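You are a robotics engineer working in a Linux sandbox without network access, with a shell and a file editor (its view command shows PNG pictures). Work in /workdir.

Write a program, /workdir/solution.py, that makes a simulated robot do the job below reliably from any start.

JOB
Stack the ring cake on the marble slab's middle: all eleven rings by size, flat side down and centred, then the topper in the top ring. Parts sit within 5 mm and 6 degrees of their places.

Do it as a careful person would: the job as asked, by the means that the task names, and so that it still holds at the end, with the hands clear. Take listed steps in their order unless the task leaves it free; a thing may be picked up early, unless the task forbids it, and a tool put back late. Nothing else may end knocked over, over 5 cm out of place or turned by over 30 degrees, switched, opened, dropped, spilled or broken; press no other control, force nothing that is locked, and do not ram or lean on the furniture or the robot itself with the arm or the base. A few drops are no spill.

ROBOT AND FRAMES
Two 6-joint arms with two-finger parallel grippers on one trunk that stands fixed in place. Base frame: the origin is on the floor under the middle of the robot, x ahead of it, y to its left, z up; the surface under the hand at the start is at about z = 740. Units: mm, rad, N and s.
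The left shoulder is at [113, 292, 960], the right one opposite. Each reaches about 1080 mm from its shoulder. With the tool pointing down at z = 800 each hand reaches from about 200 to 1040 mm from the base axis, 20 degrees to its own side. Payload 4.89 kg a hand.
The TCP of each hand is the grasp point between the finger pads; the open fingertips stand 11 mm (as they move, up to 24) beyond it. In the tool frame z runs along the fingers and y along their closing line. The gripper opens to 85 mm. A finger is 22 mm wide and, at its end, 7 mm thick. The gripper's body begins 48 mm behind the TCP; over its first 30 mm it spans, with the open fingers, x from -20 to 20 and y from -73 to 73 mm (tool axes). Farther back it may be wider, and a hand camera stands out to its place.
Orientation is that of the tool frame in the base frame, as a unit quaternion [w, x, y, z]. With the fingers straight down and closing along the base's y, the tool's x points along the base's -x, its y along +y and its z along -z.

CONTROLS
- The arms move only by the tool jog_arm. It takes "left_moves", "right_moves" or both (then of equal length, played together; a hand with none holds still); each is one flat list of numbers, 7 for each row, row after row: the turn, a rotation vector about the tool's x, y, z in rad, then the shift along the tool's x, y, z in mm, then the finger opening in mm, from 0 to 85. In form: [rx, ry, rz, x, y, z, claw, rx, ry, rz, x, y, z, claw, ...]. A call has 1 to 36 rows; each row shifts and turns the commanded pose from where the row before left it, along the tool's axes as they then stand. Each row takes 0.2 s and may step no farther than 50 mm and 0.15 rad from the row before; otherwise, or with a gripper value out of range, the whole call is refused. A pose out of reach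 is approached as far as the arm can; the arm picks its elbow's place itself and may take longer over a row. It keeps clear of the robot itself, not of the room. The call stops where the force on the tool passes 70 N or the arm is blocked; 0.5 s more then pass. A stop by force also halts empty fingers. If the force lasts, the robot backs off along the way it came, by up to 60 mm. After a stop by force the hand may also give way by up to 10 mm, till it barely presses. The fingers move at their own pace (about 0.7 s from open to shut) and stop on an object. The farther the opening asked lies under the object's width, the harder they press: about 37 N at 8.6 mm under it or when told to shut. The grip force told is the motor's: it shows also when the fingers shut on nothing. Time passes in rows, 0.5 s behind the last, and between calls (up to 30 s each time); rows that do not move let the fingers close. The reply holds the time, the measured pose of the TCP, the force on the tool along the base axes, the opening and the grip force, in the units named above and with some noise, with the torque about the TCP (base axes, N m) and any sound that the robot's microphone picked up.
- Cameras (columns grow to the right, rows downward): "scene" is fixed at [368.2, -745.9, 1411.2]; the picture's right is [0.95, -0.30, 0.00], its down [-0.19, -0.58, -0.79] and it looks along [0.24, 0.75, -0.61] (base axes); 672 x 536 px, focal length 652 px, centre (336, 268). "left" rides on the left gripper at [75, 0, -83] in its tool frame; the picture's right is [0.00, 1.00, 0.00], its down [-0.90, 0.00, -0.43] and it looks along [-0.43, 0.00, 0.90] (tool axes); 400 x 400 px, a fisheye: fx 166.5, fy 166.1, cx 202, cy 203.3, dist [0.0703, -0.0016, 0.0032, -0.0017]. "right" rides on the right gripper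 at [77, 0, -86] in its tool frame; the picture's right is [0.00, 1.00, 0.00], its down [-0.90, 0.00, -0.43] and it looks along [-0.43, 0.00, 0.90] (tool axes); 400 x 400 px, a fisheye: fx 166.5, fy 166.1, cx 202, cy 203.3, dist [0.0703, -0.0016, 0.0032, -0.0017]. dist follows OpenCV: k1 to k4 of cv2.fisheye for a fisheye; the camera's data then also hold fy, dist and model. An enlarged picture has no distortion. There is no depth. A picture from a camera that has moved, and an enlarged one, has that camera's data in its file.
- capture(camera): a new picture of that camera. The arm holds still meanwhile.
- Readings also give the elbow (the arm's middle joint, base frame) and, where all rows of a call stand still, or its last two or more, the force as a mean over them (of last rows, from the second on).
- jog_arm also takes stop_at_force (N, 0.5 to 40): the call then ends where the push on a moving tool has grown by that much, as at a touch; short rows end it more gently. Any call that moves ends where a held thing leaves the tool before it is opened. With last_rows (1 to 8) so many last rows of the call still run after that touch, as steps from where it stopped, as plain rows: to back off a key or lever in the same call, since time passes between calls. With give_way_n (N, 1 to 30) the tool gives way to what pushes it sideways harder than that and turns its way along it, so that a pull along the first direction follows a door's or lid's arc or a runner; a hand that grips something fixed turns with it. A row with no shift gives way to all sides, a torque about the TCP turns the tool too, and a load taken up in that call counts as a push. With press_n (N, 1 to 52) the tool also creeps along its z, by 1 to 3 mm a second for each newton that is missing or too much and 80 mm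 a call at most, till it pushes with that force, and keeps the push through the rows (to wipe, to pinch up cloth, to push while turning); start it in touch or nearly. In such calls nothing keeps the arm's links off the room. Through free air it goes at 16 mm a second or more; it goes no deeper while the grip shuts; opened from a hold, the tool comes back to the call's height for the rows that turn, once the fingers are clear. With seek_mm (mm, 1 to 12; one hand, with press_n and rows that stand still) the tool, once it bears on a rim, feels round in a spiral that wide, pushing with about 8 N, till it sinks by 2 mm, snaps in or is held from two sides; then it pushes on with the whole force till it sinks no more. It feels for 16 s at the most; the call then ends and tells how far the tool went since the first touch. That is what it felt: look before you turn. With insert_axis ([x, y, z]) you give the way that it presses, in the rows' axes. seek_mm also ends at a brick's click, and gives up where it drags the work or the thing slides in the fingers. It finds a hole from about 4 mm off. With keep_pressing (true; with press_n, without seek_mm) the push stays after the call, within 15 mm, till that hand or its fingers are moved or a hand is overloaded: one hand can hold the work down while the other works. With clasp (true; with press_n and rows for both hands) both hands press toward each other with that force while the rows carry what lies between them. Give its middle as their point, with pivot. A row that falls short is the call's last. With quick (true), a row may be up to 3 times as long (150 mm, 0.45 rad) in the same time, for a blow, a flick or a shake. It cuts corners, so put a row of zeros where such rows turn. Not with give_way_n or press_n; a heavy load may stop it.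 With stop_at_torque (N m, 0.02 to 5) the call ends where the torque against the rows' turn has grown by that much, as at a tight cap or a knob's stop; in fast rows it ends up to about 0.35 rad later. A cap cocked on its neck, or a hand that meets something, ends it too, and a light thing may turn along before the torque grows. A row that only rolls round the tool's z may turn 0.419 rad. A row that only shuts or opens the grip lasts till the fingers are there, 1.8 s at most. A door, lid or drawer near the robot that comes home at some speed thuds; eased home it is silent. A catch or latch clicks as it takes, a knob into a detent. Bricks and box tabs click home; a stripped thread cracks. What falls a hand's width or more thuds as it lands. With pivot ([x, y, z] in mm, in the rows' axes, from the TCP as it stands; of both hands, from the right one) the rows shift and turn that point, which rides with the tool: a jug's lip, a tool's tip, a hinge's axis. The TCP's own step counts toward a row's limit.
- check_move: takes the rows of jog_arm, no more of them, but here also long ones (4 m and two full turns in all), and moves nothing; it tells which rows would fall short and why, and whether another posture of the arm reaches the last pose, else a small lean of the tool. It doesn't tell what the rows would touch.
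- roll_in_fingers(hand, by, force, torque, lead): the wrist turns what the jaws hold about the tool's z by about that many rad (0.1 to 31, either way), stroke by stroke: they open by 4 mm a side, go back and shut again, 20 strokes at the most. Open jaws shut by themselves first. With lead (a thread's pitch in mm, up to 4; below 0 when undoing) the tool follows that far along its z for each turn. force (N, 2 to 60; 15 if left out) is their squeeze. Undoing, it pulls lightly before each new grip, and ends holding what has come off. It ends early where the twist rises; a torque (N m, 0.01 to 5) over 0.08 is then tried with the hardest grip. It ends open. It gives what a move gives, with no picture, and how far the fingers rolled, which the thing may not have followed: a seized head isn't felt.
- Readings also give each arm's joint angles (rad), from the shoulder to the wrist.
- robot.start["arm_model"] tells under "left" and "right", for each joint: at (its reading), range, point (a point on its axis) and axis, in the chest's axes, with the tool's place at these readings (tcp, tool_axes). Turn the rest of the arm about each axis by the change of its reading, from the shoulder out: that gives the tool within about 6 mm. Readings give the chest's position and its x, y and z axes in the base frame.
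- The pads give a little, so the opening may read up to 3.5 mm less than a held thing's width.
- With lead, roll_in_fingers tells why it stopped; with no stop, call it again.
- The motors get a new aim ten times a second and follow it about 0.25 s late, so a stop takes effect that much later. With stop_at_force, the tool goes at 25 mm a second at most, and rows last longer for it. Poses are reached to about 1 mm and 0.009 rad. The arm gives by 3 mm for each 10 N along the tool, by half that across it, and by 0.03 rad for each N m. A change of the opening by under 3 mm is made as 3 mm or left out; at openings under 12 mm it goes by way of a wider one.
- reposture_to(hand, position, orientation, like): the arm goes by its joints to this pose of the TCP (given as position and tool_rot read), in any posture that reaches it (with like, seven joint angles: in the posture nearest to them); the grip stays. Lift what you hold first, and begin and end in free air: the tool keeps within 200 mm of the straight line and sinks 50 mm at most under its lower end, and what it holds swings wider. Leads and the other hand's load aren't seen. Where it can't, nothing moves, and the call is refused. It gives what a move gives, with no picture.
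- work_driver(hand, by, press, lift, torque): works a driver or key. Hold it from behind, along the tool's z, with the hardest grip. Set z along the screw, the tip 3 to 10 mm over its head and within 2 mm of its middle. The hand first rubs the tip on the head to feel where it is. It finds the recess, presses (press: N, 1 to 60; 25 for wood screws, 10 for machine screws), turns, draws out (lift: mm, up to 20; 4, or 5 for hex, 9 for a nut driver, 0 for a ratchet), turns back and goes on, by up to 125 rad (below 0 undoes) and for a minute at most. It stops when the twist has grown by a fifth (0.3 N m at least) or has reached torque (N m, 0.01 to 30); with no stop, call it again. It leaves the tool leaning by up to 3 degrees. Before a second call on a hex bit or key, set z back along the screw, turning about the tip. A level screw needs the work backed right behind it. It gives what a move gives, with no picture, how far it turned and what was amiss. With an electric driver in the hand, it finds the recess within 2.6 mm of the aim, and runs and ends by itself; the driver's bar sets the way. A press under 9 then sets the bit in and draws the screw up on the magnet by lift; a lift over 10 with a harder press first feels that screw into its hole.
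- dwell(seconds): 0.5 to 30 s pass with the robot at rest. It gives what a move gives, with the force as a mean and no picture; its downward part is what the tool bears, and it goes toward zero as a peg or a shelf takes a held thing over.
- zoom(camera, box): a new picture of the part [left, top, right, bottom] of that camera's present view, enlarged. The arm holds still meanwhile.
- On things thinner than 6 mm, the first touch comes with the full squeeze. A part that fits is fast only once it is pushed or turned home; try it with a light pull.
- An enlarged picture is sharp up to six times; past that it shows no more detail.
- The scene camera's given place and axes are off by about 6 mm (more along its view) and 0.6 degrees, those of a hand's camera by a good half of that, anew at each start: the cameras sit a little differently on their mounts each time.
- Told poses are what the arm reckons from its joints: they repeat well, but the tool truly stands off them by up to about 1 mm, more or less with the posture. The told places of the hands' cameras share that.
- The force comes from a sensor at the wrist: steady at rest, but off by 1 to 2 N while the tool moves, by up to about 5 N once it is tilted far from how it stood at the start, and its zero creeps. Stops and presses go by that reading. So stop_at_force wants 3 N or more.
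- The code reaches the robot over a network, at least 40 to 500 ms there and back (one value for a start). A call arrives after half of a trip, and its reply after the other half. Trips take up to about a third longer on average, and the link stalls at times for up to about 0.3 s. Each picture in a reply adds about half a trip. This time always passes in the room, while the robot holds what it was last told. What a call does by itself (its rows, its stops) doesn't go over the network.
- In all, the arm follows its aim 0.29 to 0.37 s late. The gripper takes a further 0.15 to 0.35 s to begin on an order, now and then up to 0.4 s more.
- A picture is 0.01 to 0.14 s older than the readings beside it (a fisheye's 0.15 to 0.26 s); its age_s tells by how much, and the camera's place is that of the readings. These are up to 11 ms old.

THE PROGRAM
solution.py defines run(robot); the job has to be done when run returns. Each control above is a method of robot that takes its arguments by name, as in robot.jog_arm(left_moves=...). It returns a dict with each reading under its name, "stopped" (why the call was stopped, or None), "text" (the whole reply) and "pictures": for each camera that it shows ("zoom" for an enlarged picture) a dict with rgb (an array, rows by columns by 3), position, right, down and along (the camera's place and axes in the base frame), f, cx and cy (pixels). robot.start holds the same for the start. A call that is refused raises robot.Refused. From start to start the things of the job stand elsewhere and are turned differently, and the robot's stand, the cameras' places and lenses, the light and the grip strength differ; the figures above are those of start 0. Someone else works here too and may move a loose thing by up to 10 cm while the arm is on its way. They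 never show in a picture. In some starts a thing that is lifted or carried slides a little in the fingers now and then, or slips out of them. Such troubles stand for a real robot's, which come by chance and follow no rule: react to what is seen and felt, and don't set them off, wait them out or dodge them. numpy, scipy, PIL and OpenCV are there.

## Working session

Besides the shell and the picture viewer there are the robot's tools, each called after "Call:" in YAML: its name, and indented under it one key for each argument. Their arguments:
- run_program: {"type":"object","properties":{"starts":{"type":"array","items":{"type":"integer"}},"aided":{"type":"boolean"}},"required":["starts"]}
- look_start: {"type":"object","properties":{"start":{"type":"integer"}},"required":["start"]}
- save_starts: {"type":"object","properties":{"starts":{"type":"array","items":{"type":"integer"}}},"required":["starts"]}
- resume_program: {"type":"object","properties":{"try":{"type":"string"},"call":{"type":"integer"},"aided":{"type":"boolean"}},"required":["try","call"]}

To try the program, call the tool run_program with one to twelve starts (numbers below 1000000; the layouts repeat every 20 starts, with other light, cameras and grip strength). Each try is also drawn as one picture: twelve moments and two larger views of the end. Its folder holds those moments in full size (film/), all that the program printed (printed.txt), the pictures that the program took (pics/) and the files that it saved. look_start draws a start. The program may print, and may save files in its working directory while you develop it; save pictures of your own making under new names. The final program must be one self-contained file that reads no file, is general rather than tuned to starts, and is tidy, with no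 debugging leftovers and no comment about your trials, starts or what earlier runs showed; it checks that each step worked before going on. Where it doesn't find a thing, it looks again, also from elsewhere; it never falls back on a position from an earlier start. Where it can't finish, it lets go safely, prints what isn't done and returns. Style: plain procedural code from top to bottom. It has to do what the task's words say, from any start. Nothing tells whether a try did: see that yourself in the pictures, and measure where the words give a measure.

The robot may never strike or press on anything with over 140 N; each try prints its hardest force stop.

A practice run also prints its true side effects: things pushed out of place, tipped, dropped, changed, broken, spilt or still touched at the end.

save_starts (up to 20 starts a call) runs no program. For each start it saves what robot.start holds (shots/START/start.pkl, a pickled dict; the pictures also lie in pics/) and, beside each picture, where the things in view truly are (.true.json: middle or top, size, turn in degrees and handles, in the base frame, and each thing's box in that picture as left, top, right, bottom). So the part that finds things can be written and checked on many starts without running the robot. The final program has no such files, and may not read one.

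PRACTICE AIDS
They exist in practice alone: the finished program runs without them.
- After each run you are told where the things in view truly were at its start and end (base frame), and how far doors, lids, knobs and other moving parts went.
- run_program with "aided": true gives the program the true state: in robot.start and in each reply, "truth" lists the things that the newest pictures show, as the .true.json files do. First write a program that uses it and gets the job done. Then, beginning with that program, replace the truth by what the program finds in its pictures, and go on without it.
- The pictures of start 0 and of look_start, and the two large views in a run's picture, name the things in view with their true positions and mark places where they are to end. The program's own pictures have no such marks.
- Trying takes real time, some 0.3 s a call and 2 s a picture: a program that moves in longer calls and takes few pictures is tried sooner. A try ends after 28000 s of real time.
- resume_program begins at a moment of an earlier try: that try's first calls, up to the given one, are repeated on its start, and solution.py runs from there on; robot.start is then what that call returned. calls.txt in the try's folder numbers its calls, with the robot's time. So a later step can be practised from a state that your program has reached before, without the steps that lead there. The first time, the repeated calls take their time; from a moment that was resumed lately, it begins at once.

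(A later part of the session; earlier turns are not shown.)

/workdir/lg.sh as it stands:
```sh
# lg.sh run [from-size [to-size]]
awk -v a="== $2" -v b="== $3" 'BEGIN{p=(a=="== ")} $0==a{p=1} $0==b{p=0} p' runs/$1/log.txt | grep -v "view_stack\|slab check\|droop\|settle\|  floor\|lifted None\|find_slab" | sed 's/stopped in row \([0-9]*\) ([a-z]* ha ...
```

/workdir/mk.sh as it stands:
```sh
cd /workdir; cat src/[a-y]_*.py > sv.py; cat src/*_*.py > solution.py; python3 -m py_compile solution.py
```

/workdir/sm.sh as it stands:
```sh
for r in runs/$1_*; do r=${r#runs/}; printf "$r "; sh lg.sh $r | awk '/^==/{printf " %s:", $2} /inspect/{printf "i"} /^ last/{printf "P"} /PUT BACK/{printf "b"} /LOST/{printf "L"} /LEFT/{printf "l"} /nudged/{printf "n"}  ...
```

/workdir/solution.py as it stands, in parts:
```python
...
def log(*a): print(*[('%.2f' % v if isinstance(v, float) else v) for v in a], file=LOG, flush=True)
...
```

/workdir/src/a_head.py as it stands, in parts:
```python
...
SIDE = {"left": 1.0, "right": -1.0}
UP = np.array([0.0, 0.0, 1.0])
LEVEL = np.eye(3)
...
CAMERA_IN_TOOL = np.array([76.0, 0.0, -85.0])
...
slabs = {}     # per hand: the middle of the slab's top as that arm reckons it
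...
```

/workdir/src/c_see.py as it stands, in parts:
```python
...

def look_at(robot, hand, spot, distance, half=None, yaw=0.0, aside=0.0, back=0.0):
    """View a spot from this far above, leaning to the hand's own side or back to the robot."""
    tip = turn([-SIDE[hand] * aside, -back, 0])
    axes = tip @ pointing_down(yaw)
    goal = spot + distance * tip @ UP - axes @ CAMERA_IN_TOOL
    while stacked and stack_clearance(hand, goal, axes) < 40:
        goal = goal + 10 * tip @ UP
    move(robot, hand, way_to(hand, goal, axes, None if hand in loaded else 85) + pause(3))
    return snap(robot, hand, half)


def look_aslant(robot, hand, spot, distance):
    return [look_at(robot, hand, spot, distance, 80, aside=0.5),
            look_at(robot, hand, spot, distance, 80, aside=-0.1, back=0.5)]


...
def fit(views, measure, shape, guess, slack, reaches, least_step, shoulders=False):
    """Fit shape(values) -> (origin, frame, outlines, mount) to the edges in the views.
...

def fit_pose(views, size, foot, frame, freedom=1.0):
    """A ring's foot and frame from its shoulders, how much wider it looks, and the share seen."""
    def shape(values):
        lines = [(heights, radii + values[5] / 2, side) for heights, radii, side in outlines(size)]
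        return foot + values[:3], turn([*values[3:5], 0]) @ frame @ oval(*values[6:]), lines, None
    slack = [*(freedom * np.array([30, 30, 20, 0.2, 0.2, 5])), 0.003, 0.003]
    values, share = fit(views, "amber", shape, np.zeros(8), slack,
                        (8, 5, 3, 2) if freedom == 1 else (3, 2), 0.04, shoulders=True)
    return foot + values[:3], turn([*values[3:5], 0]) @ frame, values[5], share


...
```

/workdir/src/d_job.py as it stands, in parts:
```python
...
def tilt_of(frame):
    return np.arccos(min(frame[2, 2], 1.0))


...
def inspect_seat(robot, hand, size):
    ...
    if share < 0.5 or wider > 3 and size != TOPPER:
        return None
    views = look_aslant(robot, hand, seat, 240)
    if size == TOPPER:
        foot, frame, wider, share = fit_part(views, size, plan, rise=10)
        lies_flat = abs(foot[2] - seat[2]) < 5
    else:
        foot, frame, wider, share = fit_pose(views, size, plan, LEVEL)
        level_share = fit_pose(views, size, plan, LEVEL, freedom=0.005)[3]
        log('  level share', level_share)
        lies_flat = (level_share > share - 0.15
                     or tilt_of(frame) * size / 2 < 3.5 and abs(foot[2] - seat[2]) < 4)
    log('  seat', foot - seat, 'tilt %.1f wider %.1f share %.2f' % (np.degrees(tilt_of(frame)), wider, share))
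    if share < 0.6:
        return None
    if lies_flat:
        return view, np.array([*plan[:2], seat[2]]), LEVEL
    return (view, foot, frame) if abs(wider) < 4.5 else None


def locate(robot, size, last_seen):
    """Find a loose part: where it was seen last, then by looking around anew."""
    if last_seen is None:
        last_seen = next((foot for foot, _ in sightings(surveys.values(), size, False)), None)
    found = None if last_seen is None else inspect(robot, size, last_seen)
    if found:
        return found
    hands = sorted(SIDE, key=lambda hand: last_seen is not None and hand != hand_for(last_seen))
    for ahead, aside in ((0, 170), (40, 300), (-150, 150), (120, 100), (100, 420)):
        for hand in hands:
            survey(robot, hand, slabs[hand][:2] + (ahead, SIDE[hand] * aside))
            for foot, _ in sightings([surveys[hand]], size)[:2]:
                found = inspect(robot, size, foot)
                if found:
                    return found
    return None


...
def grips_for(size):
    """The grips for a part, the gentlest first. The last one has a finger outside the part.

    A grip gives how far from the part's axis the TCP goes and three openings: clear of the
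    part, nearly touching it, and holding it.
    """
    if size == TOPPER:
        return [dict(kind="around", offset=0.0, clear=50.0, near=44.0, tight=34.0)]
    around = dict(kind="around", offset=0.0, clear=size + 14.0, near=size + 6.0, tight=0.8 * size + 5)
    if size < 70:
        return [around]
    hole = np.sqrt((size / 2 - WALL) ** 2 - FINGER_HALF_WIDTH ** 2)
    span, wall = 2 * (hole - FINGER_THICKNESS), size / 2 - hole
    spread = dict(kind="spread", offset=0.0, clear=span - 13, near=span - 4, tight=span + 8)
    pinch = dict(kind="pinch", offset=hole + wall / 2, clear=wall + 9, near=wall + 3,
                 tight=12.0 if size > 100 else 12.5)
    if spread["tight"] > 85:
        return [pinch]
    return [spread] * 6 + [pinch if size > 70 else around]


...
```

```bash
cd /workdir; ls runs | tail -8; sh sm.sh 038; sh lg.sh 038_start6 | head -120; cat t28.py
```

```text
038_start6
038_start7
038_start8
039_start2
039_start3
039_start5
039_start7
039_start8
038_start6  150:!iPo!fs 140:iPofsnfs 130:iP+o!fs 120:iPiPbiPbiP+o!fsn!fs 110:iPbiPbiPbiPo!fs 100:!iP+o!fsn!fs 90:iP+o!fsn!fs 80:!iP+o!fsn!fs 70:!iP+o!fsn!fs 60:iPo!fs 50:iP+o!fsn!fs 36:iPo!fs
038_start7  150:!iP+ofsnfsnfsnfsnfs 140:iPofsnfs 130:iP+ofsnfs 120:iPbiP+ofsnfs 110:. 100:iPbiPbiPbiPbiPiP+ofsnfsnfs 90:iPbiP+ofsnfs 80:!iP+ofsnfs 70:!iP+ofsnfs 60:iP+ofsnfs 50:. 36:.
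038_start8  150:!. 140:iP+ofsnfs 130:iP+ofsnfs 120:. 110:. 100:iP+ofsnfs 90:iPofiiP+ofsnfsnfs 80:. 70:!iP+ofsnfs 60:. 50:iP+ofsnfs 36:.
right calib [ 2. -6.2 3.1] [-2.1 2.5 1.2] share 1.00 err [ 0.4 -0.5]
left calib [-0.9 2.7 -0.5] [-0.4 -1.3 -0.6] share 1.00 err [-0.1 0.9]
== 150
 MOVE FAILED in look_at stopped in row 6 (left hand): the arm was blocked (forearm on something outside); the commanded pose 
 inspect 150 left [844.6 339.4 742.9] tilt 0.3 wider 0.3 share 1.00 err [-0.4 0.4 -1.1] tt 0
 last pinch dir -25 ph -1 [ 1. 0.3 -0. ] wider 0.3 share 0.68 err [0.6 0.7]
 held true [-0.7 66.3 17.7] tilt 0 
 over None w13.7 F7.0 true [-0.2 66.8 17.5] tilt 2 off [0. 1.] z [787.0, 810.0] tilt 2
 down None [0. 0. 0.] [0.3, 0.3, -0.2] w13.7 F7.1
 MOVE FAILED in look_at the pose was not reached [820.7 -33.4 963. ] clock: 88.8 left_position: [820.7, -33.4, 963.0] left_to
 flat [0.9 0.4 0. ] wider -0.3 share 1.00 off [0. 1.] z [758.0, 774.0] tilt 0
 level share 0.69
 seat [ 0.7 0.4 -1.5] tilt 0.7 wider -0.6 share 1.00
== 140
 inspect 140 right [ 847.7 -372.1 744.2] tilt 0.2 wider -0.3 share 1.00 err [-0.4 -1.1 0.2] tt 0
 last pinch dir 174 ph -1 [ 0.9 -0.9 0. ] wider 0.4 share 0.68 err [ 0.5 -2. ]
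 held true [ -0.1 -60.8 18.4] tilt 0 
 over None w13.2 F8.1 true [ -0.4 -60.3 20.2] tilt 1 off [-1. 0.] z [801.0, 820.0] tilt 1
 down None [0. 0. 0.] [-0.3, 0.1, -0.1] w13.7 F8.0
 flat [-2.9 -0.6 0. ] wider -0.8 share 1.00 off [-1. 0.] z [774.0, 790.0] tilt 0
 level share 0.84
 seat [-3.7 -0.7 -0. ] tilt 0.4 wider -1.7 share 0.98
 nudged None [0.3, 0.2, 0.0]
 flat [0.8 0.4 0. ] wider -0.6 share 1.00 off [2. 1.] z [774.0, 790.0] tilt 0
 level share 0.86
 seat [ 0.3 0.4 -0.3] tilt 0.4 wider -1.5 share 1.00
== 130
 inspect 130 left [716.9 213.2 742.6] tilt 0.5 wider 0.5 share 1.00 err [-1.2 0.2 -1.4] tt 0
 last pinch dir -11 ph 1 [0.5 0.3 0. ] wider 0.4 share 0.70 err [-0.6 0.5]
 held true [ 0.1 56.3 17.4] tilt 0 
 INJECTED offset [-4.6 2. ]
 over None w13.2 F7.0 true [-0.6 56.9 17.1] tilt 2 off [-5. 3.] z [819.0, 841.0] tilt 2
 down None [0. 0. 0.] [0.0, -0.1, 0.1] w13.2 F6.8
 MOVE FAILED in look_at the pose was not reached [817.6 -25.8 986.3] clock: 216.7 left_position: [817.6, -25.8, 986.3] left_t
 flat [-1.9 0.8 0. ] wider -2.7 share 1.00 off [-4. 2.] z [790.0, 806.0] tilt 0
 level share 0.62
 seat [-1.8 1.4 -1.7] tilt 1.8 wider -1.2 share 0.94
== 120
 inspect 120 right [ 717.7 -232. 744.1] tilt 0.4 wider -0.2 share 1.00 err [-0.4 -1. 0.1] tt 0
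 last spread dir -90 ph -8 [ 15.5 -19.8 0. ] wider 2.0 share 0.05 err [-11.8 42.2]
 inspect 120 right [ 744.2 -294.8 744.2] tilt 0.5 wider -0.2 share 1.00 err [-0.8 -0.9 0.2] tt 0
 last spread dir -80 ph 2 [-0.1 -0.3 0. ] wider 1.0 share 0.68 err [-0.9 -1.1]
 held true [-1. 0.7 44.7] tilt 0 
 is_held [ 2. -2.7 -0.2] share 0.15
 PUT BACK
 down stopped in row 9 (right hand): the force on the tool changed by as much as was asked; the commanded pose now lies on th
 inspect 120 right [ 744.1 -295.5 744.3] tilt 0.4 wider -0.2 share 1.00 err [ 0. -0.5 0.3] tt 0
 last spread dir 110 ph -10 [ 0.2 -0.2 0. ] wider 1.2 share 0.67 err [ 0.3 -0.7]
 held true [ 0. 0.4 45. ] tilt 0 
 is_held [1.5 1.8 1.3] share 0.13
 PUT BACK
 down stopped in row 11 (right hand): the force on the tool changed by as much as was asked; the commanded pose now lies on t
 inspect 120 right [ 743.2 -293.8 744.1] tilt 0.4 wider -0.0 share 1.00 err [-0.8 -0.8 0.1] tt 0
 last spread dir 120 ph -1 [ 0.4 -0.1 0. ] wider 1.5 share 0.69 err [-0.4 -0.9]
 held true [-1.1 0.3 10.8] tilt 0 
 is_held [ 1.8 -1.3 -0.7] share 0.67
 INJECTED offset [ 1.2 -3. ]
 over None w79.6 F0.1 true [-0.1 -0.7 11.1] tilt 0 off [ 2. -4.] z [834.0, 850.0] tilt 0
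 down None [0. 0. 0.] [-0.5, 0.5, 3.6] w80.0 F0.2
 MOVE FAILED in look_at the pose was not reached [ 823.8 -24.6 1045.7] clock: 348.0 left_position: [448.8, 378.9, 1000.0] lef
 flat [ 0.2 -2.5 0. ] wider -2.3 share 0.88 off [ 2. -3.] z [806.0, 822.0] tilt 0
 level share 0.99
 seat [ 1.4 -3.7 0.4] tilt 0.8 wider -0.5 share 1.00
 nudged None [-0.3, 0.0, -0.7]
 MOVE FAILED in look_at the pose was not reached [ 823.1 -26.2 1046.3] clock: 366.6 left_position: [448.9, 379.0, 1000.0] lef
 flat [-0. 2.5 0. ] wider -0.9 share 1.00 off [1. 3.] z [806.0, 822.0] tilt 0
 level share 1.00
 seat [ 0.7 2.6 -0.2] tilt 0.7 wider -0.3 share 1.00
== 110
 inspect 110 right [ 863.5 -222.1 744.5] tilt 0.8 wider -0.3 share 1.00 err [-0.5 -1.2 0.5] tt 0
 last spread dir 115 ph 0 [ 0.2 -0.2 0. ] wider 1.3 share 0.66 err [-0.3 -1.2]
 held true [ 0.3 0.3 47.6] tilt 0 
 is_held [ 2.1 -0.8 -0.6] share 0.15
 PUT BACK
 down stopped in row 9 (right hand): the force on the tool changed by as much as was asked; the commanded pose now lies on th
 inspect 110 right [ 863.1 -223.2 744.5] tilt 0.9 wider -0.3 share 1.00 err [-1. -1.3 0.5] tt 0
 last spread dir -75 ph -10 [ 0.4 -0.1 0. ] wider 1.3 share 0.68 err [-0.5 -1.2]
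 held true [-0.9 -0.2 47.5] tilt 0 
 is_held [ 2.8 2.1 -1.3] share 0.16
 PUT BACK
 down stopped in row 9 (right hand): the force on the tool changed by as much as was asked; the commanded pose now lies on th
 inspect 110 right [ 862.7 -224. 744.5] tilt 0.8 wider -0.4 share 1.00 err [-0.4 -1.1 0.5] tt 0
 last spread dir 95 ph 0 [ 0.2 -0.4 0. ] wider 1.1 share 0.69 err [-0.1 -1.5]
 held true [ 0.8 0.1 47.5] tilt 0 
 is_held [ 2.6 -0.7 -0.6] share 0.15
 PUT BACK
 down stopped in row 9 (right hand): the force on the tool changed by as much as was asked; the commanded pose now lies on th
 inspect 110 right [ 862. -225.3 744.7] tilt 0.8 wider -0.3 share 1.00 err [-1.1 -1.3 0.7] tt 0
 last spread dir -55 ph 8 [ 0.4 -0.3 0. ] wider 1.3 share 0.67 err [-0.6 -1.6]
 held true [-1. -0.3 12.5] tilt 0 
 is_held [-0.1 -1.6 0.6] share 0.62
 over None w69.5 F0.0 true [-0.9 -0. 11.7] tilt 1 off [1. 0.] z [852.0, 869.0] tilt 1
 down None [0. 0. 0.] [0.1, 0.8, -1.0] w69.5 F0.0
 MOVE FAILED in look_at the pose was not reached [ 822.4 -25.7 1047.5] clock: 501.5 left_position: [449.1, 378.7, 1000.0] lef
 flat [ 0.9 -0.4 0. ] wider 0.2 share 1.00 off [2. 0.] z [822.0, 838.0] tilt 0
 level share 1.00
 seat [ 0.8 -0.5 -0.2] tilt 1.0 wider -0.3 share 0.99
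== 100
 MOVE FAILED in look_at the pose was not reached [932.5 184.6 910.1] clock: 517.7 left_position: [932.5, 184.6, 910.1] left_t
 inspect 100 left [881.7 178.2 743.1] tilt 0.4 wider 0.4 share 1.00 err [-1.3 0.3 -0.9] tt 0
 last spread dir -90 ph 1 [ 0.6 -0.7 0. ] wider -0.1 share 0.66 err [-0.7 -0.5]
 held true [-0.2 -0.2 15.8] tilt 0 
 is_held [ 0.8 -0.1 -0. ] share 0.63
 INJECTED offset [-0.5 -6.9]
 over None w57.1 F0.0 true [-1. 0.2 14.6] tilt 0 off [ 0. -6.] z [866.0, 883.0] tilt 0
 down None [0. 0. 0.] [-0.1, 0.5, -0.4] w57.5 F0.0
 MOVE FAILED in look_at the pose was not reached [ 806.4 -24.6 1024.7] clock: 552.2 left_position: [806.4, -24.6, 1024.7] lef
 flat [-0.6 -5.2 0. ] wider -1.8 share 1.00 off [ 0. -6.] z [838.0, 854.0] tilt 0
 level share 0.92
 seat [-1. -7. -1.] tilt 1.1 wider -0.1 share 0.99
 nudged None [0.1, -0.3, 0.1]
 MOVE FAILED in look_at the pose was not reached [ 802.3 -33.4 1017. ] clock: 570.6 left_position: [802.3, -33.4, 1017.0] lef
 flat [0.2 2.4 0. ] wider -0.2 share 1.00 off [0. 3.] z [838.0, 854.0] tilt 0
 level share 0.99
 seat [ 0. 2.3 -1.1] tilt 0.8 wider 0.0 share 0.99
== 90
 inspect 90 right [ 712.6 -406.2 744.3] tilt 1.0 wider -0.0 share 1.00 err [-0.5 -1.3 0.3] tt 0
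 last spread dir -65 ph 10 [ 0.1 -0.3 0. ] wider 1.1 share 0.65 err [-0.3 -1.4]
 held true [-0.5 -0. 15.8] tilt 0 
 is_held [ 1. -1.4 -0.5] share 0.67
from dv import *
import sys,re
def dent(view,size,guess):
    heights,radii,side=outlines(size)[1]
    def shape(v): return np.array([*v[:2],guess[2]]),oval(*v[3:]),[(heights,radii+v[2],side)],None
    v,sh=fit([view],'amber',shape,[*guess[:2],1,0,0],[30,30,2,.05,.05],(10,6,3,2),0.05)
    return v,sh
for run in sys.argv[1:]:
  S=shots(run); L=open(f'runs/{run}/log.txt').read(); done=set()
  for i,s in enumerate(S):
    d=RINGS[min(len(s['stacked']),10)]
    if not s['tag'].endswith('view_stack') or d<130 or d in done: continue
    done.add(d); v=use(s); f=tfoot(s,d); h,sh=dent(v,d,f); sec=L.split('== %d'%d)[1].split('  flat')[0]
    print(run,d,'dent %.1f at %.0f b %.1f sh %.2f'%(200*np.hypot(*h[3:]),np.degrees(np.arctan2(-h[4],-h[3]))/2,h[2],sh),h[:2]-f[:2],' '.join(re.findall(r'dir \S+ ph \S+|w\d\d\.\d F\S+|floor \S+ \S+|(?<=\] )tilt \d+ ',sec)))
```

View /workdir/start0/pics/000_scene.png

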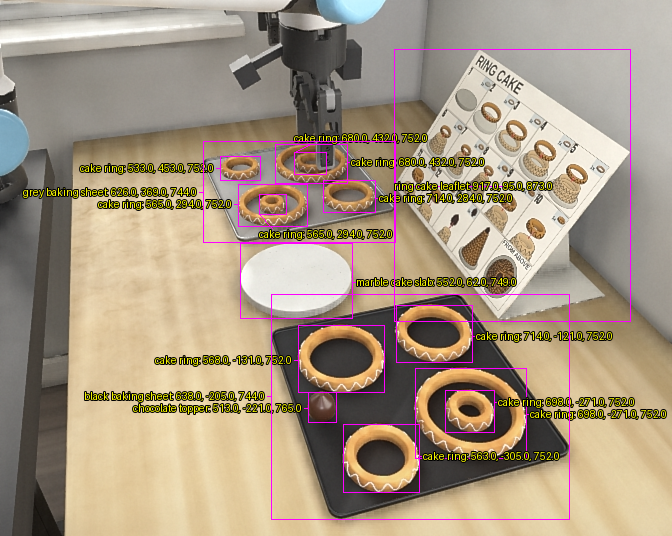

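```bash
cd /workdir; ls runs | tr '\n' ' '; echo; python3 t28.py $(ls runs | grep '^03[0-8]') 2>&1 | cut -c1-170
```

```text
002_start0 003_start0 004_start0 005_start0 006_start0 007_start0 008_start0 009_start0 010_start0 011_start1 011_start2 011_start3 011_start5 011_start6 011_start7 012_start1 012_start2 012_start7 013_start1 013_start2 013_start7 014_start1 014_start6 015_start1 015_start2 015_start3 015_start7 016_start1 016_start3 017_start0 017_start10 017_start12 017_start19 017_start4 017_start8 018_start1 019_start1 019_start2 019_start3 019_start5 020_start6 021_start7 022_start1 023_start1 023_start3 023_start9 024_start2 024_start3 025_start11 025_start2 025_start4 026_start2 026_start4 027_start2 028_start2 029_start2 029_start4 030_start2 031_start2 031_start4 032_start2 032_start4 033_start2 033_start3 033_start4 033_start5 034_start2 034_start26 034_start3 034_start5 035_start2 036_start2 036_start5 036_start6 037_start2 037_start5 037_start6 038_start6 038_start7 038_start8 039_start2 039_start3 039_start5 039_start7 039_start8 
033_start2 150 dent 0.6 at -81 b 1.5 sh 1.00 [-0.5  0.4] dir -30 ph -8 floor True 0.27 w13.3 F7.2 tilt 4  w13.3 F5.7 tilt 4  w13.3 F6.8 dir 45 ph 5 floor True -0.72 w13.6
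033_start3 150 dent 0.6 at -78 b 1.5 sh 1.00 [-0.5 -0.3] dir -135 ph -3 floor True 0.27 w14.4 F7.9 tilt 2  w14.0 F5.0 tilt 9  w14.0 F5.5 dir -145 ph -4 floor True 0.18 w1
033_start3 140 dent 0.5 at -85 b 1.4 sh 1.00 [ 1.2 -1. ] dir -145 ph -4 floor True 0.18 w14.0 F6.6 tilt 1  w14.0 F5.5 dir -135 ph 8 floor True -0.02 w14.0 F4.3 tilt 16  w
033_start3 130 dent 1.0 at 72 b 1.0 sh 1.00 [-1.2 -0.9] dir -140 ph 2 floor True 0.19 w14.0 F5.9 tilt 1  w14.0 F5.8 dir -130 ph -10 floor True -0.01 w13.2 F5.3 tilt 2  w1
033_start4 150 dent 0.6 at -72 b 1.5 sh 1.00 [-0.1 -0.4] dir 55 ph 10 floor True 0.07 w13.6 F4.9 tilt 8  w12.9 F3.0 dir -100 ph -10 floor True -0.03 w13.6 F4.8 tilt 15  w
033_start4 140 dent 0.5 at 73 b 1.1 sh 1.00 [2.  0.9] dir 55 ph -8 floor True 0.28 w13.6 F5.6 tilt 3  w13.1 F4.7 dir 45 ph 6 floor True 0.28 w13.6 F5.4 tilt 3  w13.6 F4.4
033_start4 130 dent 0.4 at 43 b 1.0 sh 1.00 [-1. -1.] dir -145 ph 0 floor True 0.29 w14.0 F7.2 tilt 0  w13.6 F5.9 tilt 1  w13.6 F6.0 dir -90 ph -8 floor True 0.42 w80.0 F
033_start5 150 dent 8.1 at -6 b -0.9 sh 1.00 [-5.5  0.3] dir 160 ph 2 floor True 0.17 w14.0 F5.6 tilt 1  w13.5 F5.3 dir 150 ph -6 floor True 0.17 w13.5 F4.6 tilt 4  w13.3
033_start5 140 dent 3.4 at -53 b 3.0 sh 0.99 [-0.2  2.3] dir 35 ph -3 floor True -0.02 w14.0 F6.8 tilt 1  w13.5 F6.0 dir 45 ph 8 floor True -0.12 w13.3 F5.4 tilt 4  w13.3
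033_start5 130 dent 2.6 at -60 b 3.0 sh 1.00 [-2.9  1.3] dir -130 ph -8 floor True 0.19 w13.5 F4.7 tilt 1  w13.5 F5.5 dir -140 ph 6 floor True 0.29 w13.5 F7.1 tilt 2  w13
036_start2 150 dent 1.0 at -36 b 1.1 sh 1.00 [1.  1.2] dir -23 ph -0 floor True -0.03 w13.6 F7.5 tilt 0  w13.9 F7.1 tilt 3  w13.9 F7.7
036_start2 140 dent 0.6 at -73 b 1.3 sh 1.00 [-1.7 -1.5] dir 39 ph -1 floor True -0.31 w13.9 F7.1 tilt 1  w13.9 F7.8 tilt 3  w13.9 F8.2
036_start5 150 dent 1.6 at -34 b 1.0 sh 1.00 [-1.   0.1] dir 156 ph -2 floor True -0.58 w13.5 F7.6 tilt 1  w13.5 F6.6 tilt 3  w13.5 F7.6
036_start5 140 dent 0.4 at 13 b 0.9 sh 1.00 [0.7 0.1] dir 39 ph 1 floor True -0.77 w13.5 F7.6 tilt 1  w13.5 F7.0 tilt 3  w13.5 F6.8
036_start5 130 dent 3.4 at -16 b 0.4 sh 1.00 [ 1.4 -0.6] dir -11 ph -1 floor True 0.29 w13.5 F6.3 tilt 1  w13.5 F5.9 tilt 2  w13.5 F5.6
036_start6 150 dent 1.7 at -55 b 0.8 sh 1.00 [-0.3 -0.1] dir -26 ph -2 floor False 0.50 w11.5 F0.0 dir -49 ph -2 floor True 2.15 w13.7 F7.5 tilt 1  w13.7 F7.8 tilt 2  w13
036_start6 140 dent 0.8 at -17 b 0.9 sh 1.00 [-0.7 -0.9] dir 175 ph 0 floor True 1.20 w13.7 F7.2 tilt 0  w13.7 F7.5 tilt 2  w13.7 F8.2
037_start2 150 dent 1.1 at -33 b 1.1 sh 1.00 [1.3 0.3] dir -24 ph -1 floor True -0.03 w13.6 F10.2 tilt 0  w13.6 F7.1 tilt 2  w13.6 F7.6
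037_start2 140 dent 1.7 at -12 b 0.9 sh 1.00 [-0.7 -1.6] dir 40 ph -0 floor True -0.52 w13.6 F9.6 tilt 0  w13.6 F9.4 tilt 0  w13.6 F9.3
037_start2 130 dent 0.5 at -66 b 1.2 sh 1.00 [-0.   0.3] dir 15 ph 2 floor True 0.09 w13.6 F9.1 tilt 1  w13.6 F8.6 tilt 1  w13.6 F8.6
037_start5 150 dent 1.2 at -37 b 1.1 sh 1.00 [-0.7 -0.3] dir 157 ph -1 floor True -0.03 w13.5 F6.9 tilt 0  w13.5 F7.1 tilt 2  w13.5 F6.3
037_start5 140 dent 0.1 at 29 b 1.1 sh 1.00 [ 1.2 -0.1] dir 37 ph -1 floor True -0.12 w13.5 F6.6 tilt 1  w13.5 F6.8 tilt 2  w13.5 F6.4
037_start5 130 dent 3.7 at 34 b 0.2 sh 1.00 [-2.2 -1.9] dir -144 ph 1 floor True 0.19 w14.0 F7.2 tilt 0  w13.5 F6.3 tilt 2  w13.3 F6.7
037_start6 150 dent 2.1 at -30 b 0.6 sh 1.00 [1.1 0.4] dir -25 ph -1 floor True 0.07 w13.2 F7.7 tilt 0  w13.2 F7.7 tilt 2  w13.2 F7.4
037_start6 140 dent 2.3 at -8 b 0.5 sh 1.00 [-1.  -0.5] dir 175 ph 0 floor True 0.88 w13.7 F7.7 tilt 1  w13.7 F8.1 tilt 2  w13.2 F8.2
038_start6 150 dent 1.1 at -36 b 0.8 sh 1.00 [ 0.6 -0.2] dir -25 ph -1 floor True -0.03 w13.7 F7.1 tilt 0  w13.7 F7.0 tilt 2  w13.7 F7.1
038_start6 140 dent 2.2 at -5 b 0.6 sh 1.00 [-1.1 -1.1] dir 174 ph -1 floor True 1.08 w13.7 F7.4 tilt 0  w13.2 F8.1 tilt 1  w13.7 F8.0
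038_start6 130 dent 4.2 at -27 b -0.3 sh 1.00 [ 1.6 -0.4] dir -11 ph 1 floor True 0.09 w13.2 F7.2 tilt 0  w13.2 F7.0 tilt 2  w13.2 F6.8
038_start7 150 dent 4.9 at -24 b -0.1 sh 1.00 [ 2.7 -2.1] dir -22 ph -1 floor True -0.43 w13.1 F9.0 tilt 0  w13.1 F6.7 tilt 2  w13.1 F7.2
038_start7 140 dent 3.2 at 4 b -1.0 sh 0.92 [-0.5 -1.9] dir -140 ph -0 floor True 0.18 w13.4 F4.7 tilt 1  w13.1 F6.9 tilt 2  w13.1 F7.4
038_start7 130 dent 2.6 at -65 b -1.1 sh 0.97 [ 0.1 -4.1] dir -142 ph 2 floor True -0.01 w13.1 F7.8 tilt 1  w13.1 F7.6 tilt 2  w13.1 F7.2
038_start8 150 dent 0.4 at -73 b 1.4 sh 1.00 [0.1 0.9] dir 137 ph -2 floor True -0.03 w14.4 F6.3 tilt 1  w14.0 F5.3 tilt 3  w14.0 F5.6
038_start8 140 dent 5.8 at -89 b -0.2 sh 1.00 [0.6 1.4] dir 38 ph 0 floor True -0.02 w14.0 F5.2 tilt 1  w14.0 F5.6 tilt 1  w14.0 F5.2
038_start8 130 dent 0.7 at -51 b 1.3 sh 1.00 [-0.2  0. ] dir -140 ph 1 floor True 0.09 w14.4 F6.3 tilt 1  w14.0 F5.3 tilt 2  w14.0 F5.5
```

```bash
cd /workdir; cp -r src src_old3; python3 - <<'E'
import re
def sub(f,a,b,n=1):
    s=open(f).read(); assert s.count(a)>=1,(f,a); open(f,'w').write(s.replace(a,b) if n==0 else s.replace(a,b,n))
sub('src/a_head.py','UP = np.array','SHOULDER = (113.0, 292.0)\nUP = np.array')
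sub('src/c_see.py','''def look_at(robot, hand, spot, distance, half=None, yaw=0.0, aside=0.0, back=0.0):
    """View a spot from this far above, leaning to the hand's own side or back to the robot."""
    tip =''','''def easy_yaw(hand, spot):
    """A turn of the hand that keeps the TCP within reach while its camera is over a far spot."""
    ahead, aside = spot[0] - SHOULDER[0], spot[1] - SIDE[hand] * SHOULDER[1]
    return 0.0 if np.hypot(ahead + CAMERA_IN_TOOL[0], aside) < 720 else -1.5 * np.sign(aside)


def look_at(robot, hand, spot, distance, half=None, yaw=None, aside=0.0, back=0.0):
    """View a spot from this far above, leaning to the hand's own side or back to the robot."""
    yaw = easy_yaw(hand, spot) if yaw is None else yaw
    tip =''')
sub('src/c_see.py','''    return [look_at(robot, hand, spot, distance, 80, aside=0.5),
            look_at(robot, hand, spot, distance, 80, aside=-0.1, back=0.5)]''',
'''    """Two slanting views. The arm leans away from the stack, or, far out, away from the walls."""
    side = 1 if abs(spot[1] - slabs[hand][1]) < 170 else -1
    return [look_at(robot, hand, spot, distance, 80, 0.0, side * aside, back)
            for aside, back in ((0.48, 0.15), (-0.15, 0.5))]''')
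sub('src/c_see.py','def fit_pose(views, size, foot, frame, freedom=1.0):','def fit_pose(views, size, foot, frame):')
sub('src/c_see.py','''    slack = [*(freedom * np.array([30, 30, 20, 0.2, 0.2, 5])), 0.003, 0.003]
    values, share = fit(views, "amber", shape, np.zeros(8), slack,
                        (8, 5, 3, 2) if freedom == 1 else (3, 2), 0.04, shoulders=True)''',
'''    values, share = fit(views, "amber", shape, np.zeros(8), [30, 30, 20, 0.2, 0.2, 5, 0.003, 0.003],
                        (8, 5, 3, 2), 0.04, shoulders=True)''')
sub('src/d_job.py','''        level_share = fit_pose(views, size, plan, LEVEL, freedom=0.005)[3]
        log('  level share', level_share)
        lies_flat = (level_share > share - 0.15
                     or tilt_of(frame) * size / 2 < 3.5 and abs(foot[2] - seat[2]) < 4)
''','''        lies_flat = tilt_of(frame) * size / 2 < 4.5 and abs(foot[2] - seat[2]) < 5
''')
sub('src/d_job.py','(100, 420)','(140, 330)')
sub('src/d_job.py','tight=12.0 if size > 100 else 12.5)','tight=12.6)')
E
sh mk.sh; cat >> solution.py <<'E'
_add = add_part
def add_part(robot, size): return size >= 130 and _add(robot, size)
E
```

```text
(no output)
```

Call:
run_program:
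  starts: [3,4,6,7,8,13]
  aided: true

```text
start 3: the program ran to its end; ended at 200 s after 91 calls; force stops 0; side effects: none; picture: runs/040_start3/film.png
truly, at the start (base frame, mm): marble cake slab middle [622.0, 24.0, 749.0], turned -86.0 degrees; cake ring middle [736.0, 392.0, 752.0], turned 93.0 degrees; cake ring middle [750.0, -330.0, 752.0], turned 129.0 degrees; cake ring middle [619.0, 255.0, 752.0], turned 173.0 degrees; cake ring middle [624.0, -187.0, 752.0], turned -151.0 degrees; cake ring middle [770.0, -181.0, 752.0], turned -111.0 degrees; cake ring middle [768.0, 243.0, 752.0], turned -67.0 degrees; cake ring middle [614.0, -361.0, 752.0], turned -31.0 degrees; cake ring middle [588.0, 414.0, 752.0], turned 13.0 degrees; cake ring middle [736.0, 392.0, 752.0], turned 53.0 degrees; cake ring middle [750.0, -330.0, 752.0], turned 89.0 degrees; cake ring middle [619.0, 255.0, 752.0], turned 133.0 degrees; chocolate topper middle [566.0, -275.0, 765.0], turned 89.0 degrees; black baking sheet middle [692.0, -263.0, 744.0], turned -91.0 degrees; grey baking sheet middle [681.0, 329.0, 744.0], turned -87.0 degrees; ring cake leaflet middle [967.0, -6.0, 873.0], turned -89.0 degrees
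truly, at the end (base frame, mm): marble cake slab middle [622.0, 24.0, 749.0], turned -86.0 degrees; cake ring middle [621.0, 24.0, 766.0], turned 94.0 degrees; cake ring middle [622.0, 23.0, 782.0], turned 128.0 degrees; cake ring middle [621.0, 24.0, 798.0], turned 174.0 degrees; cake ring middle [624.0, -187.0, 752.0], turned -151.0 degrees; cake ring middle [770.0, -181.0, 752.0], turned -111.0 degrees; cake ring middle [768.0, 243.0, 752.0], turned -67.0 degrees; cake ring middle [614.0, -361.0, 752.0], turned -31.0 degrees; cake ring middle [588.0, 414.0, 752.0], turned 13.0 degrees; cake ring middle [736.0, 392.0, 752.0], turned 53.0 degrees; cake ring middle [750.0, -330.0, 752.0], turned 89.0 degrees; cake ring middle [619.0, 255.0, 752.0], turned 133.0 degrees; chocolate topper middle [566.0, -275.0, 765.0], turned 89.0 degrees; grey baking sheet middle [681.0, 329.0, 744.0], turned -87.0 degrees; black baking sheet middle [692.0, -263.0, 744.0], turned -91.0 degrees; yellow prep bowl middle [596.0, -713.0, 764.0], turned 90.0 degrees

start 4: the program ran to its end; ended at 197 s after 101 calls; force stops 0; side effects: none; picture: runs/040_start4/film.png
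truly, at the start (base frame, mm): marble cake slab middle [549.0, 81.0, 749.0], turned -100.0 degrees; cake ring middle [700.0, 439.0, 752.0], turned 90.0 degrees; cake ring middle [698.0, -271.0, 752.0], turned 130.0 degrees; cake ring middle [576.0, 309.0, 752.0], turned 170.0 degrees; cake ring middle [568.0, -131.0, 752.0], turned -150.0 degrees; cake ring middle [714.0, -121.0, 752.0], turned -110.0 degrees; cake ring middle [723.0, 289.0, 752.0], turned -70.0 degrees; cake ring middle [563.0, -305.0, 752.0], turned -30.0 degrees; cake ring middle [552.0, 495.0, 752.0], turned -11.0 degrees; cake ring middle [700.0, 439.0, 752.0], turned 50.0 degrees; cake ring middle [698.0, -271.0, 752.0], turned 90.0 degrees; cake ring middle [576.0, 309.0, 752.0], turned 130.0 degrees; chocolate topper middle [513.0, -221.0, 765.0], turned 90.0 degrees; black baking sheet middle [638.0, -205.0, 744.0], turned -90.0 degrees; grey baking sheet middle [642.0, 379.0, 744.0], turned -90.0 degrees
truly, at the end (base frame, mm): marble cake slab middle [549.0, 81.0, 749.0], turned -100.0 degrees; cake ring middle [548.0, 80.0, 766.0], turned 90.0 degrees; cake ring middle [549.0, 82.0, 782.0], turned 130.0 degrees; cake ring middle [547.0, 81.0, 798.0], turned 165.0 degrees; cake ring middle [568.0, -131.0, 752.0], turned -150.0 degrees; cake ring middle [714.0, -121.0, 752.0], turned -110.0 degrees; cake ring middle [723.0, 289.0, 752.0], turned -70.0 degrees; cake ring middle [563.0, -305.0, 752.0], turned -30.0 degrees; cake ring middle [552.0, 495.0, 752.0], turned -11.0 degrees; cake ring middle [700.0, 439.0, 752.0], turned 50.0 degrees; cake ring middle [698.0, -271.0, 752.0], turned 90.0 degrees; cake ring middle [576.0, 309.0, 752.0], turned 130.0 degrees; chocolate topper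 middle [513.0, -221.0, 765.0], turned 90.0 degrees; grey baking sheet middle [642.0, 379.0, 744.0], turned -90.0 degrees; black baking sheet middle [638.0, -205.0, 744.0], turned -90.0 degrees; yellow prep bowl middle [546.0, -663.0, 764.0], turned 90.0 degrees

start 6: the program ran to its end; ended at 225 s after 91 calls; force stops 0; side effects: none; picture: runs/040_start6/film.png
truly, at the start (base frame, mm): marble cake slab middle [751.0, -24.0, 749.0], turned -80.0 degrees; cake ring middle [845.0, 339.0, 752.0], turned 88.0 degrees; cake ring middle [848.0, -371.0, 752.0], turned 130.0 degrees; cake ring middle [718.0, 213.0, 752.0], turned 168.0 degrees; cake ring middle [718.0, -231.0, 752.0], turned -150.0 degrees; cake ring middle [864.0, -221.0, 752.0], turned -110.0 degrees; cake ring middle [883.0, 178.0, 752.0], turned -24.0 degrees; cake ring middle [713.0, -405.0, 752.0], turned -30.0 degrees; cake ring middle [677.0, 380.0, 752.0], turned -59.0 degrees; cake ring middle [845.0, 339.0, 752.0], turned 48.0 degrees; cake ring middle [848.0, -371.0, 752.0], turned 90.0 degrees; cake ring middle [718.0, 213.0, 752.0], turned 128.0 degrees; chocolate topper middle [663.0, -321.0, 765.0], turned 90.0 degrees; grey baking sheet middle [786.0, 281.0, 744.0], turned -92.0 degrees; black baking sheet middle [788.0, -305.0, 744.0], turned -90.0 degrees
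truly, at the end (base frame, mm): marble cake slab middle [751.0, -24.0, 749.0], turned -80.0 degrees; cake ring middle [752.0, -24.0, 766.0], turned 88.0 degrees; cake ring middle [749.0, -24.0, 782.0], turned 128.0 degrees; cake ring middle [751.0, -24.0, 798.0], turned 169.0 degrees; cake ring middle [718.0, -231.0, 752.0], turned -150.0 degrees; cake ring middle [864.0, -221.0, 752.0], turned -110.0 degrees; cake ring middle [883.0, 178.0, 752.0], turned -24.0 degrees; cake ring middle [713.0, -405.0, 752.0], turned -30.0 degrees; cake ring middle [677.0, 380.0, 752.0], turned -59.0 degrees; cake ring middle [845.0, 339.0, 752.0], turned 48.0 degrees; cake ring middle [848.0, -371.0, 752.0], turned 90.0 degrees; cake ring middle [718.0, 213.0, 752.0], turned 128.0 degrees; chocolate topper middle [663.0, -321.0, 765.0], turned 90.0 degrees; black baking sheet middle [788.0, -305.0, 744.0], turned -90.0 degrees; grey baking sheet middle [786.0, 281.0, 744.0], turned -92.0 degrees

start 7: the program ran to its end; ended at 179 s after 91 calls; force stops 0; side effects: none; picture: runs/040_start7/film.png
truly, at the start (base frame, mm): marble cake slab middle [546.0, -78.0, 749.0], turned -83.0 degrees; cake ring middle [695.0, 290.0, 752.0], turned 91.0 degrees; cake ring middle [698.0, -421.0, 752.0], turned 130.0 degrees; cake ring middle [574.0, 157.0, 752.0], turned 171.0 degrees; cake ring middle [568.0, -281.0, 752.0], turned -150.0 degrees; cake ring middle [714.0, -271.0, 752.0], turned -110.0 degrees; cake ring middle [723.0, 140.0, 752.0], turned -69.0 degrees; cake ring middle [563.0, -455.0, 752.0], turned -30.0 degrees; cake ring middle [549.0, 316.0, 752.0], turned 11.0 degrees; cake ring middle [695.0, 290.0, 752.0], turned 51.0 degrees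; cake ring middle [698.0, -421.0, 752.0], turned 90.0 degrees; cake ring middle [574.0, 157.0, 752.0], turned 131.0 degrees; chocolate topper middle [513.0, -371.0, 765.0], turned 90.0 degrees; grey baking sheet middle [639.0, 228.0, 744.0], turned -89.0 degrees; black baking sheet middle [638.0, -355.0, 744.0], turned -90.0 degrees; ring cake leaflet middle [918.0, -148.0, 873.0], turned -91.0 degrees
truly, at the end (base frame, mm): marble cake slab middle [546.0, -78.0, 749.0], turned -83.0 degrees; cake ring middle [547.0, -77.0, 766.0], turned 92.0 degrees; cake ring middle [544.0, -78.0, 782.0], turned 131.0 degrees; cake ring middle [546.0, -79.0, 798.0], turned 171.0 degrees; cake ring middle [568.0, -281.0, 752.0], turned -150.0 degrees; cake ring middle [714.0, -271.0, 752.0], turned -110.0 degrees; cake ring middle [723.0, 140.0, 752.0], turned -69.0 degrees; cake ring middle [563.0, -455.0, 752.0], turned -30.0 degrees; cake ring middle [549.0, 316.0, 752.0], turned 11.0 degrees; cake ring middle [695.0, 290.0, 752.0], turned 51.0 degrees; cake ring middle [698.0, -421.0, 752.0], turned 90.0 degrees; cake ring middle [574.0, 157.0, 752.0], turned 131.0 degrees; chocolate topper middle [513.0, -371.0, 765.0], turned 90.0 degrees; black baking sheet middle [638.0, -355.0, 744.0], turned -90.0 degrees; grey baking sheet middle [639.0, 228.0, 744.0], turned -89.0 degrees

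start 8: the program ran to its end; ended at 229 s after 112 calls; force stops 0; side effects: none; picture: runs/040_start8/film.png
truly, at the start (base frame, mm): marble cake slab middle [583.0, -69.0, 749.0], turned 172.0 degrees; cake ring middle [739.0, 286.0, 752.0], turned 94.0 degrees; cake ring middle [747.0, -428.0, 752.0], turned 128.0 degrees; cake ring middle [625.0, 148.0, 752.0], turned 174.0 degrees; cake ring middle [621.0, -284.0, 752.0], turned -152.0 degrees; cake ring middle [767.0, -279.0, 752.0], turned -112.0 degrees; cake ring middle [774.0, 139.0, 752.0], turned -66.0 degrees; cake ring middle [611.0, -458.0, 752.0], turned -32.0 degrees; cake ring middle [581.0, 298.0, 752.0], turned 156.0 degrees; cake ring middle [739.0, 286.0, 752.0], turned 54.0 degrees; cake ring middle [747.0, -428.0, 752.0], turned 88.0 degrees; cake ring middle [625.0, 148.0, 752.0], turned 134.0 degrees; chocolate topper middle [563.0, -373.0, 765.0], turned 88.0 degrees; grey baking sheet middle [686.0, 222.0, 744.0], turned -86.0 degrees; black baking sheet middle [689.0, -360.0, 744.0], turned -92.0 degrees
truly, at the end (base frame, mm): marble cake slab middle [583.0, -69.0, 749.0], turned 172.0 degrees; cake ring middle [582.0, -69.0, 766.0], turned 94.0 degrees; cake ring middle [584.0, -71.0, 782.0], turned 132.0 degrees; cake ring middle [583.0, -69.0, 798.0], turned 174.0 degrees; cake ring middle [621.0, -284.0, 752.0], turned -152.0 degrees; cake ring middle [767.0, -279.0, 752.0], turned -112.0 degrees; cake ring middle [774.0, 139.0, 752.0], turned -66.0 degrees; cake ring middle [611.0, -458.0, 752.0], turned -32.0 degrees; cake ring middle [581.0, 298.0, 752.0], turned 156.0 degrees; cake ring middle [739.0, 286.0, 752.0], turned 54.0 degrees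; cake ring middle [747.0, -428.0, 752.0], turned 88.0 degrees; cake ring middle [625.0, 148.0, 752.0], turned 134.0 degrees; chocolate topper middle [563.0, -373.0, 765.0], turned 88.0 degrees; black baking sheet middle [689.0, -360.0, 744.0], turned -92.0 degrees; grey baking sheet middle [686.0, 222.0, 744.0], turned -86.0 degrees

start 13: the program ran to its end; ended at 193 s after 91 calls; force stops 0; side effects: none; picture: runs/040_start13/film.png
truly, at the start (base frame, mm): marble cake slab middle [606.0, -6.0, 749.0], turned -88.0 degrees; cake ring middle [695.0, 326.0, 752.0], turned 88.0 degrees; cake ring middle [698.0, -371.0, 752.0], turned 130.0 degrees; cake ring middle [567.0, 199.0, 752.0], turned 168.0 degrees; cake ring middle [568.0, -231.0, 752.0], turned -150.0 degrees; cake ring middle [714.0, -221.0, 752.0], turned -110.0 degrees; cake ring middle [715.0, 175.0, 752.0], turned -72.0 degrees; cake ring middle [563.0, -405.0, 752.0], turned -30.0 degrees; cake ring middle [550.0, 360.0, 752.0], turned 8.0 degrees; cake ring middle [695.0, 326.0, 752.0], turned 48.0 degrees; cake ring middle [698.0, -371.0, 752.0], turned 90.0 degrees; cake ring middle [567.0, 199.0, 752.0], turned 128.0 degrees; chocolate topper middle [513.0, -321.0, 765.0], turned 90.0 degrees; black baking sheet middle [638.0, -305.0, 744.0], turned -90.0 degrees; grey baking sheet middle [635.0, 267.0, 744.0], turned -92.0 degrees; ring cake leaflet middle [914.0, -26.0, 873.0], turned -90.0 degrees
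truly, at the end (base frame, mm): marble cake slab middle [606.0, -6.0, 749.0], turned -88.0 degrees; cake ring middle [607.0, -6.0, 766.0], turned 89.0 degrees; cake ring middle [606.0, -7.0, 782.0], turned 129.0 degrees; cake ring middle [605.0, -8.0, 798.0], turned 169.0 degrees; cake ring middle [568.0, -231.0, 752.0], turned -150.0 degrees; cake ring middle [714.0, -221.0, 752.0], turned -110.0 degrees; cake ring middle [715.0, 175.0, 752.0], turned -72.0 degrees; cake ring middle [563.0, -405.0, 752.0], turned -30.0 degrees; cake ring middle [550.0, 360.0, 752.0], turned 8.0 degrees; cake ring middle [695.0, 326.0, 752.0], turned 48.0 degrees; cake ring middle [698.0, -371.0, 752.0], turned 90.0 degrees; cake ring middle [567.0, 199.0, 752.0], turned 128.0 degrees; chocolate topper middle [513.0, -321.0, 765.0], turned 90.0 degrees; black baking sheet middle [638.0, -305.0, 744.0], turned -90.0 degrees; grey baking sheet middle [635.0, 267.0, 744.0], turned -92.0 degrees
```

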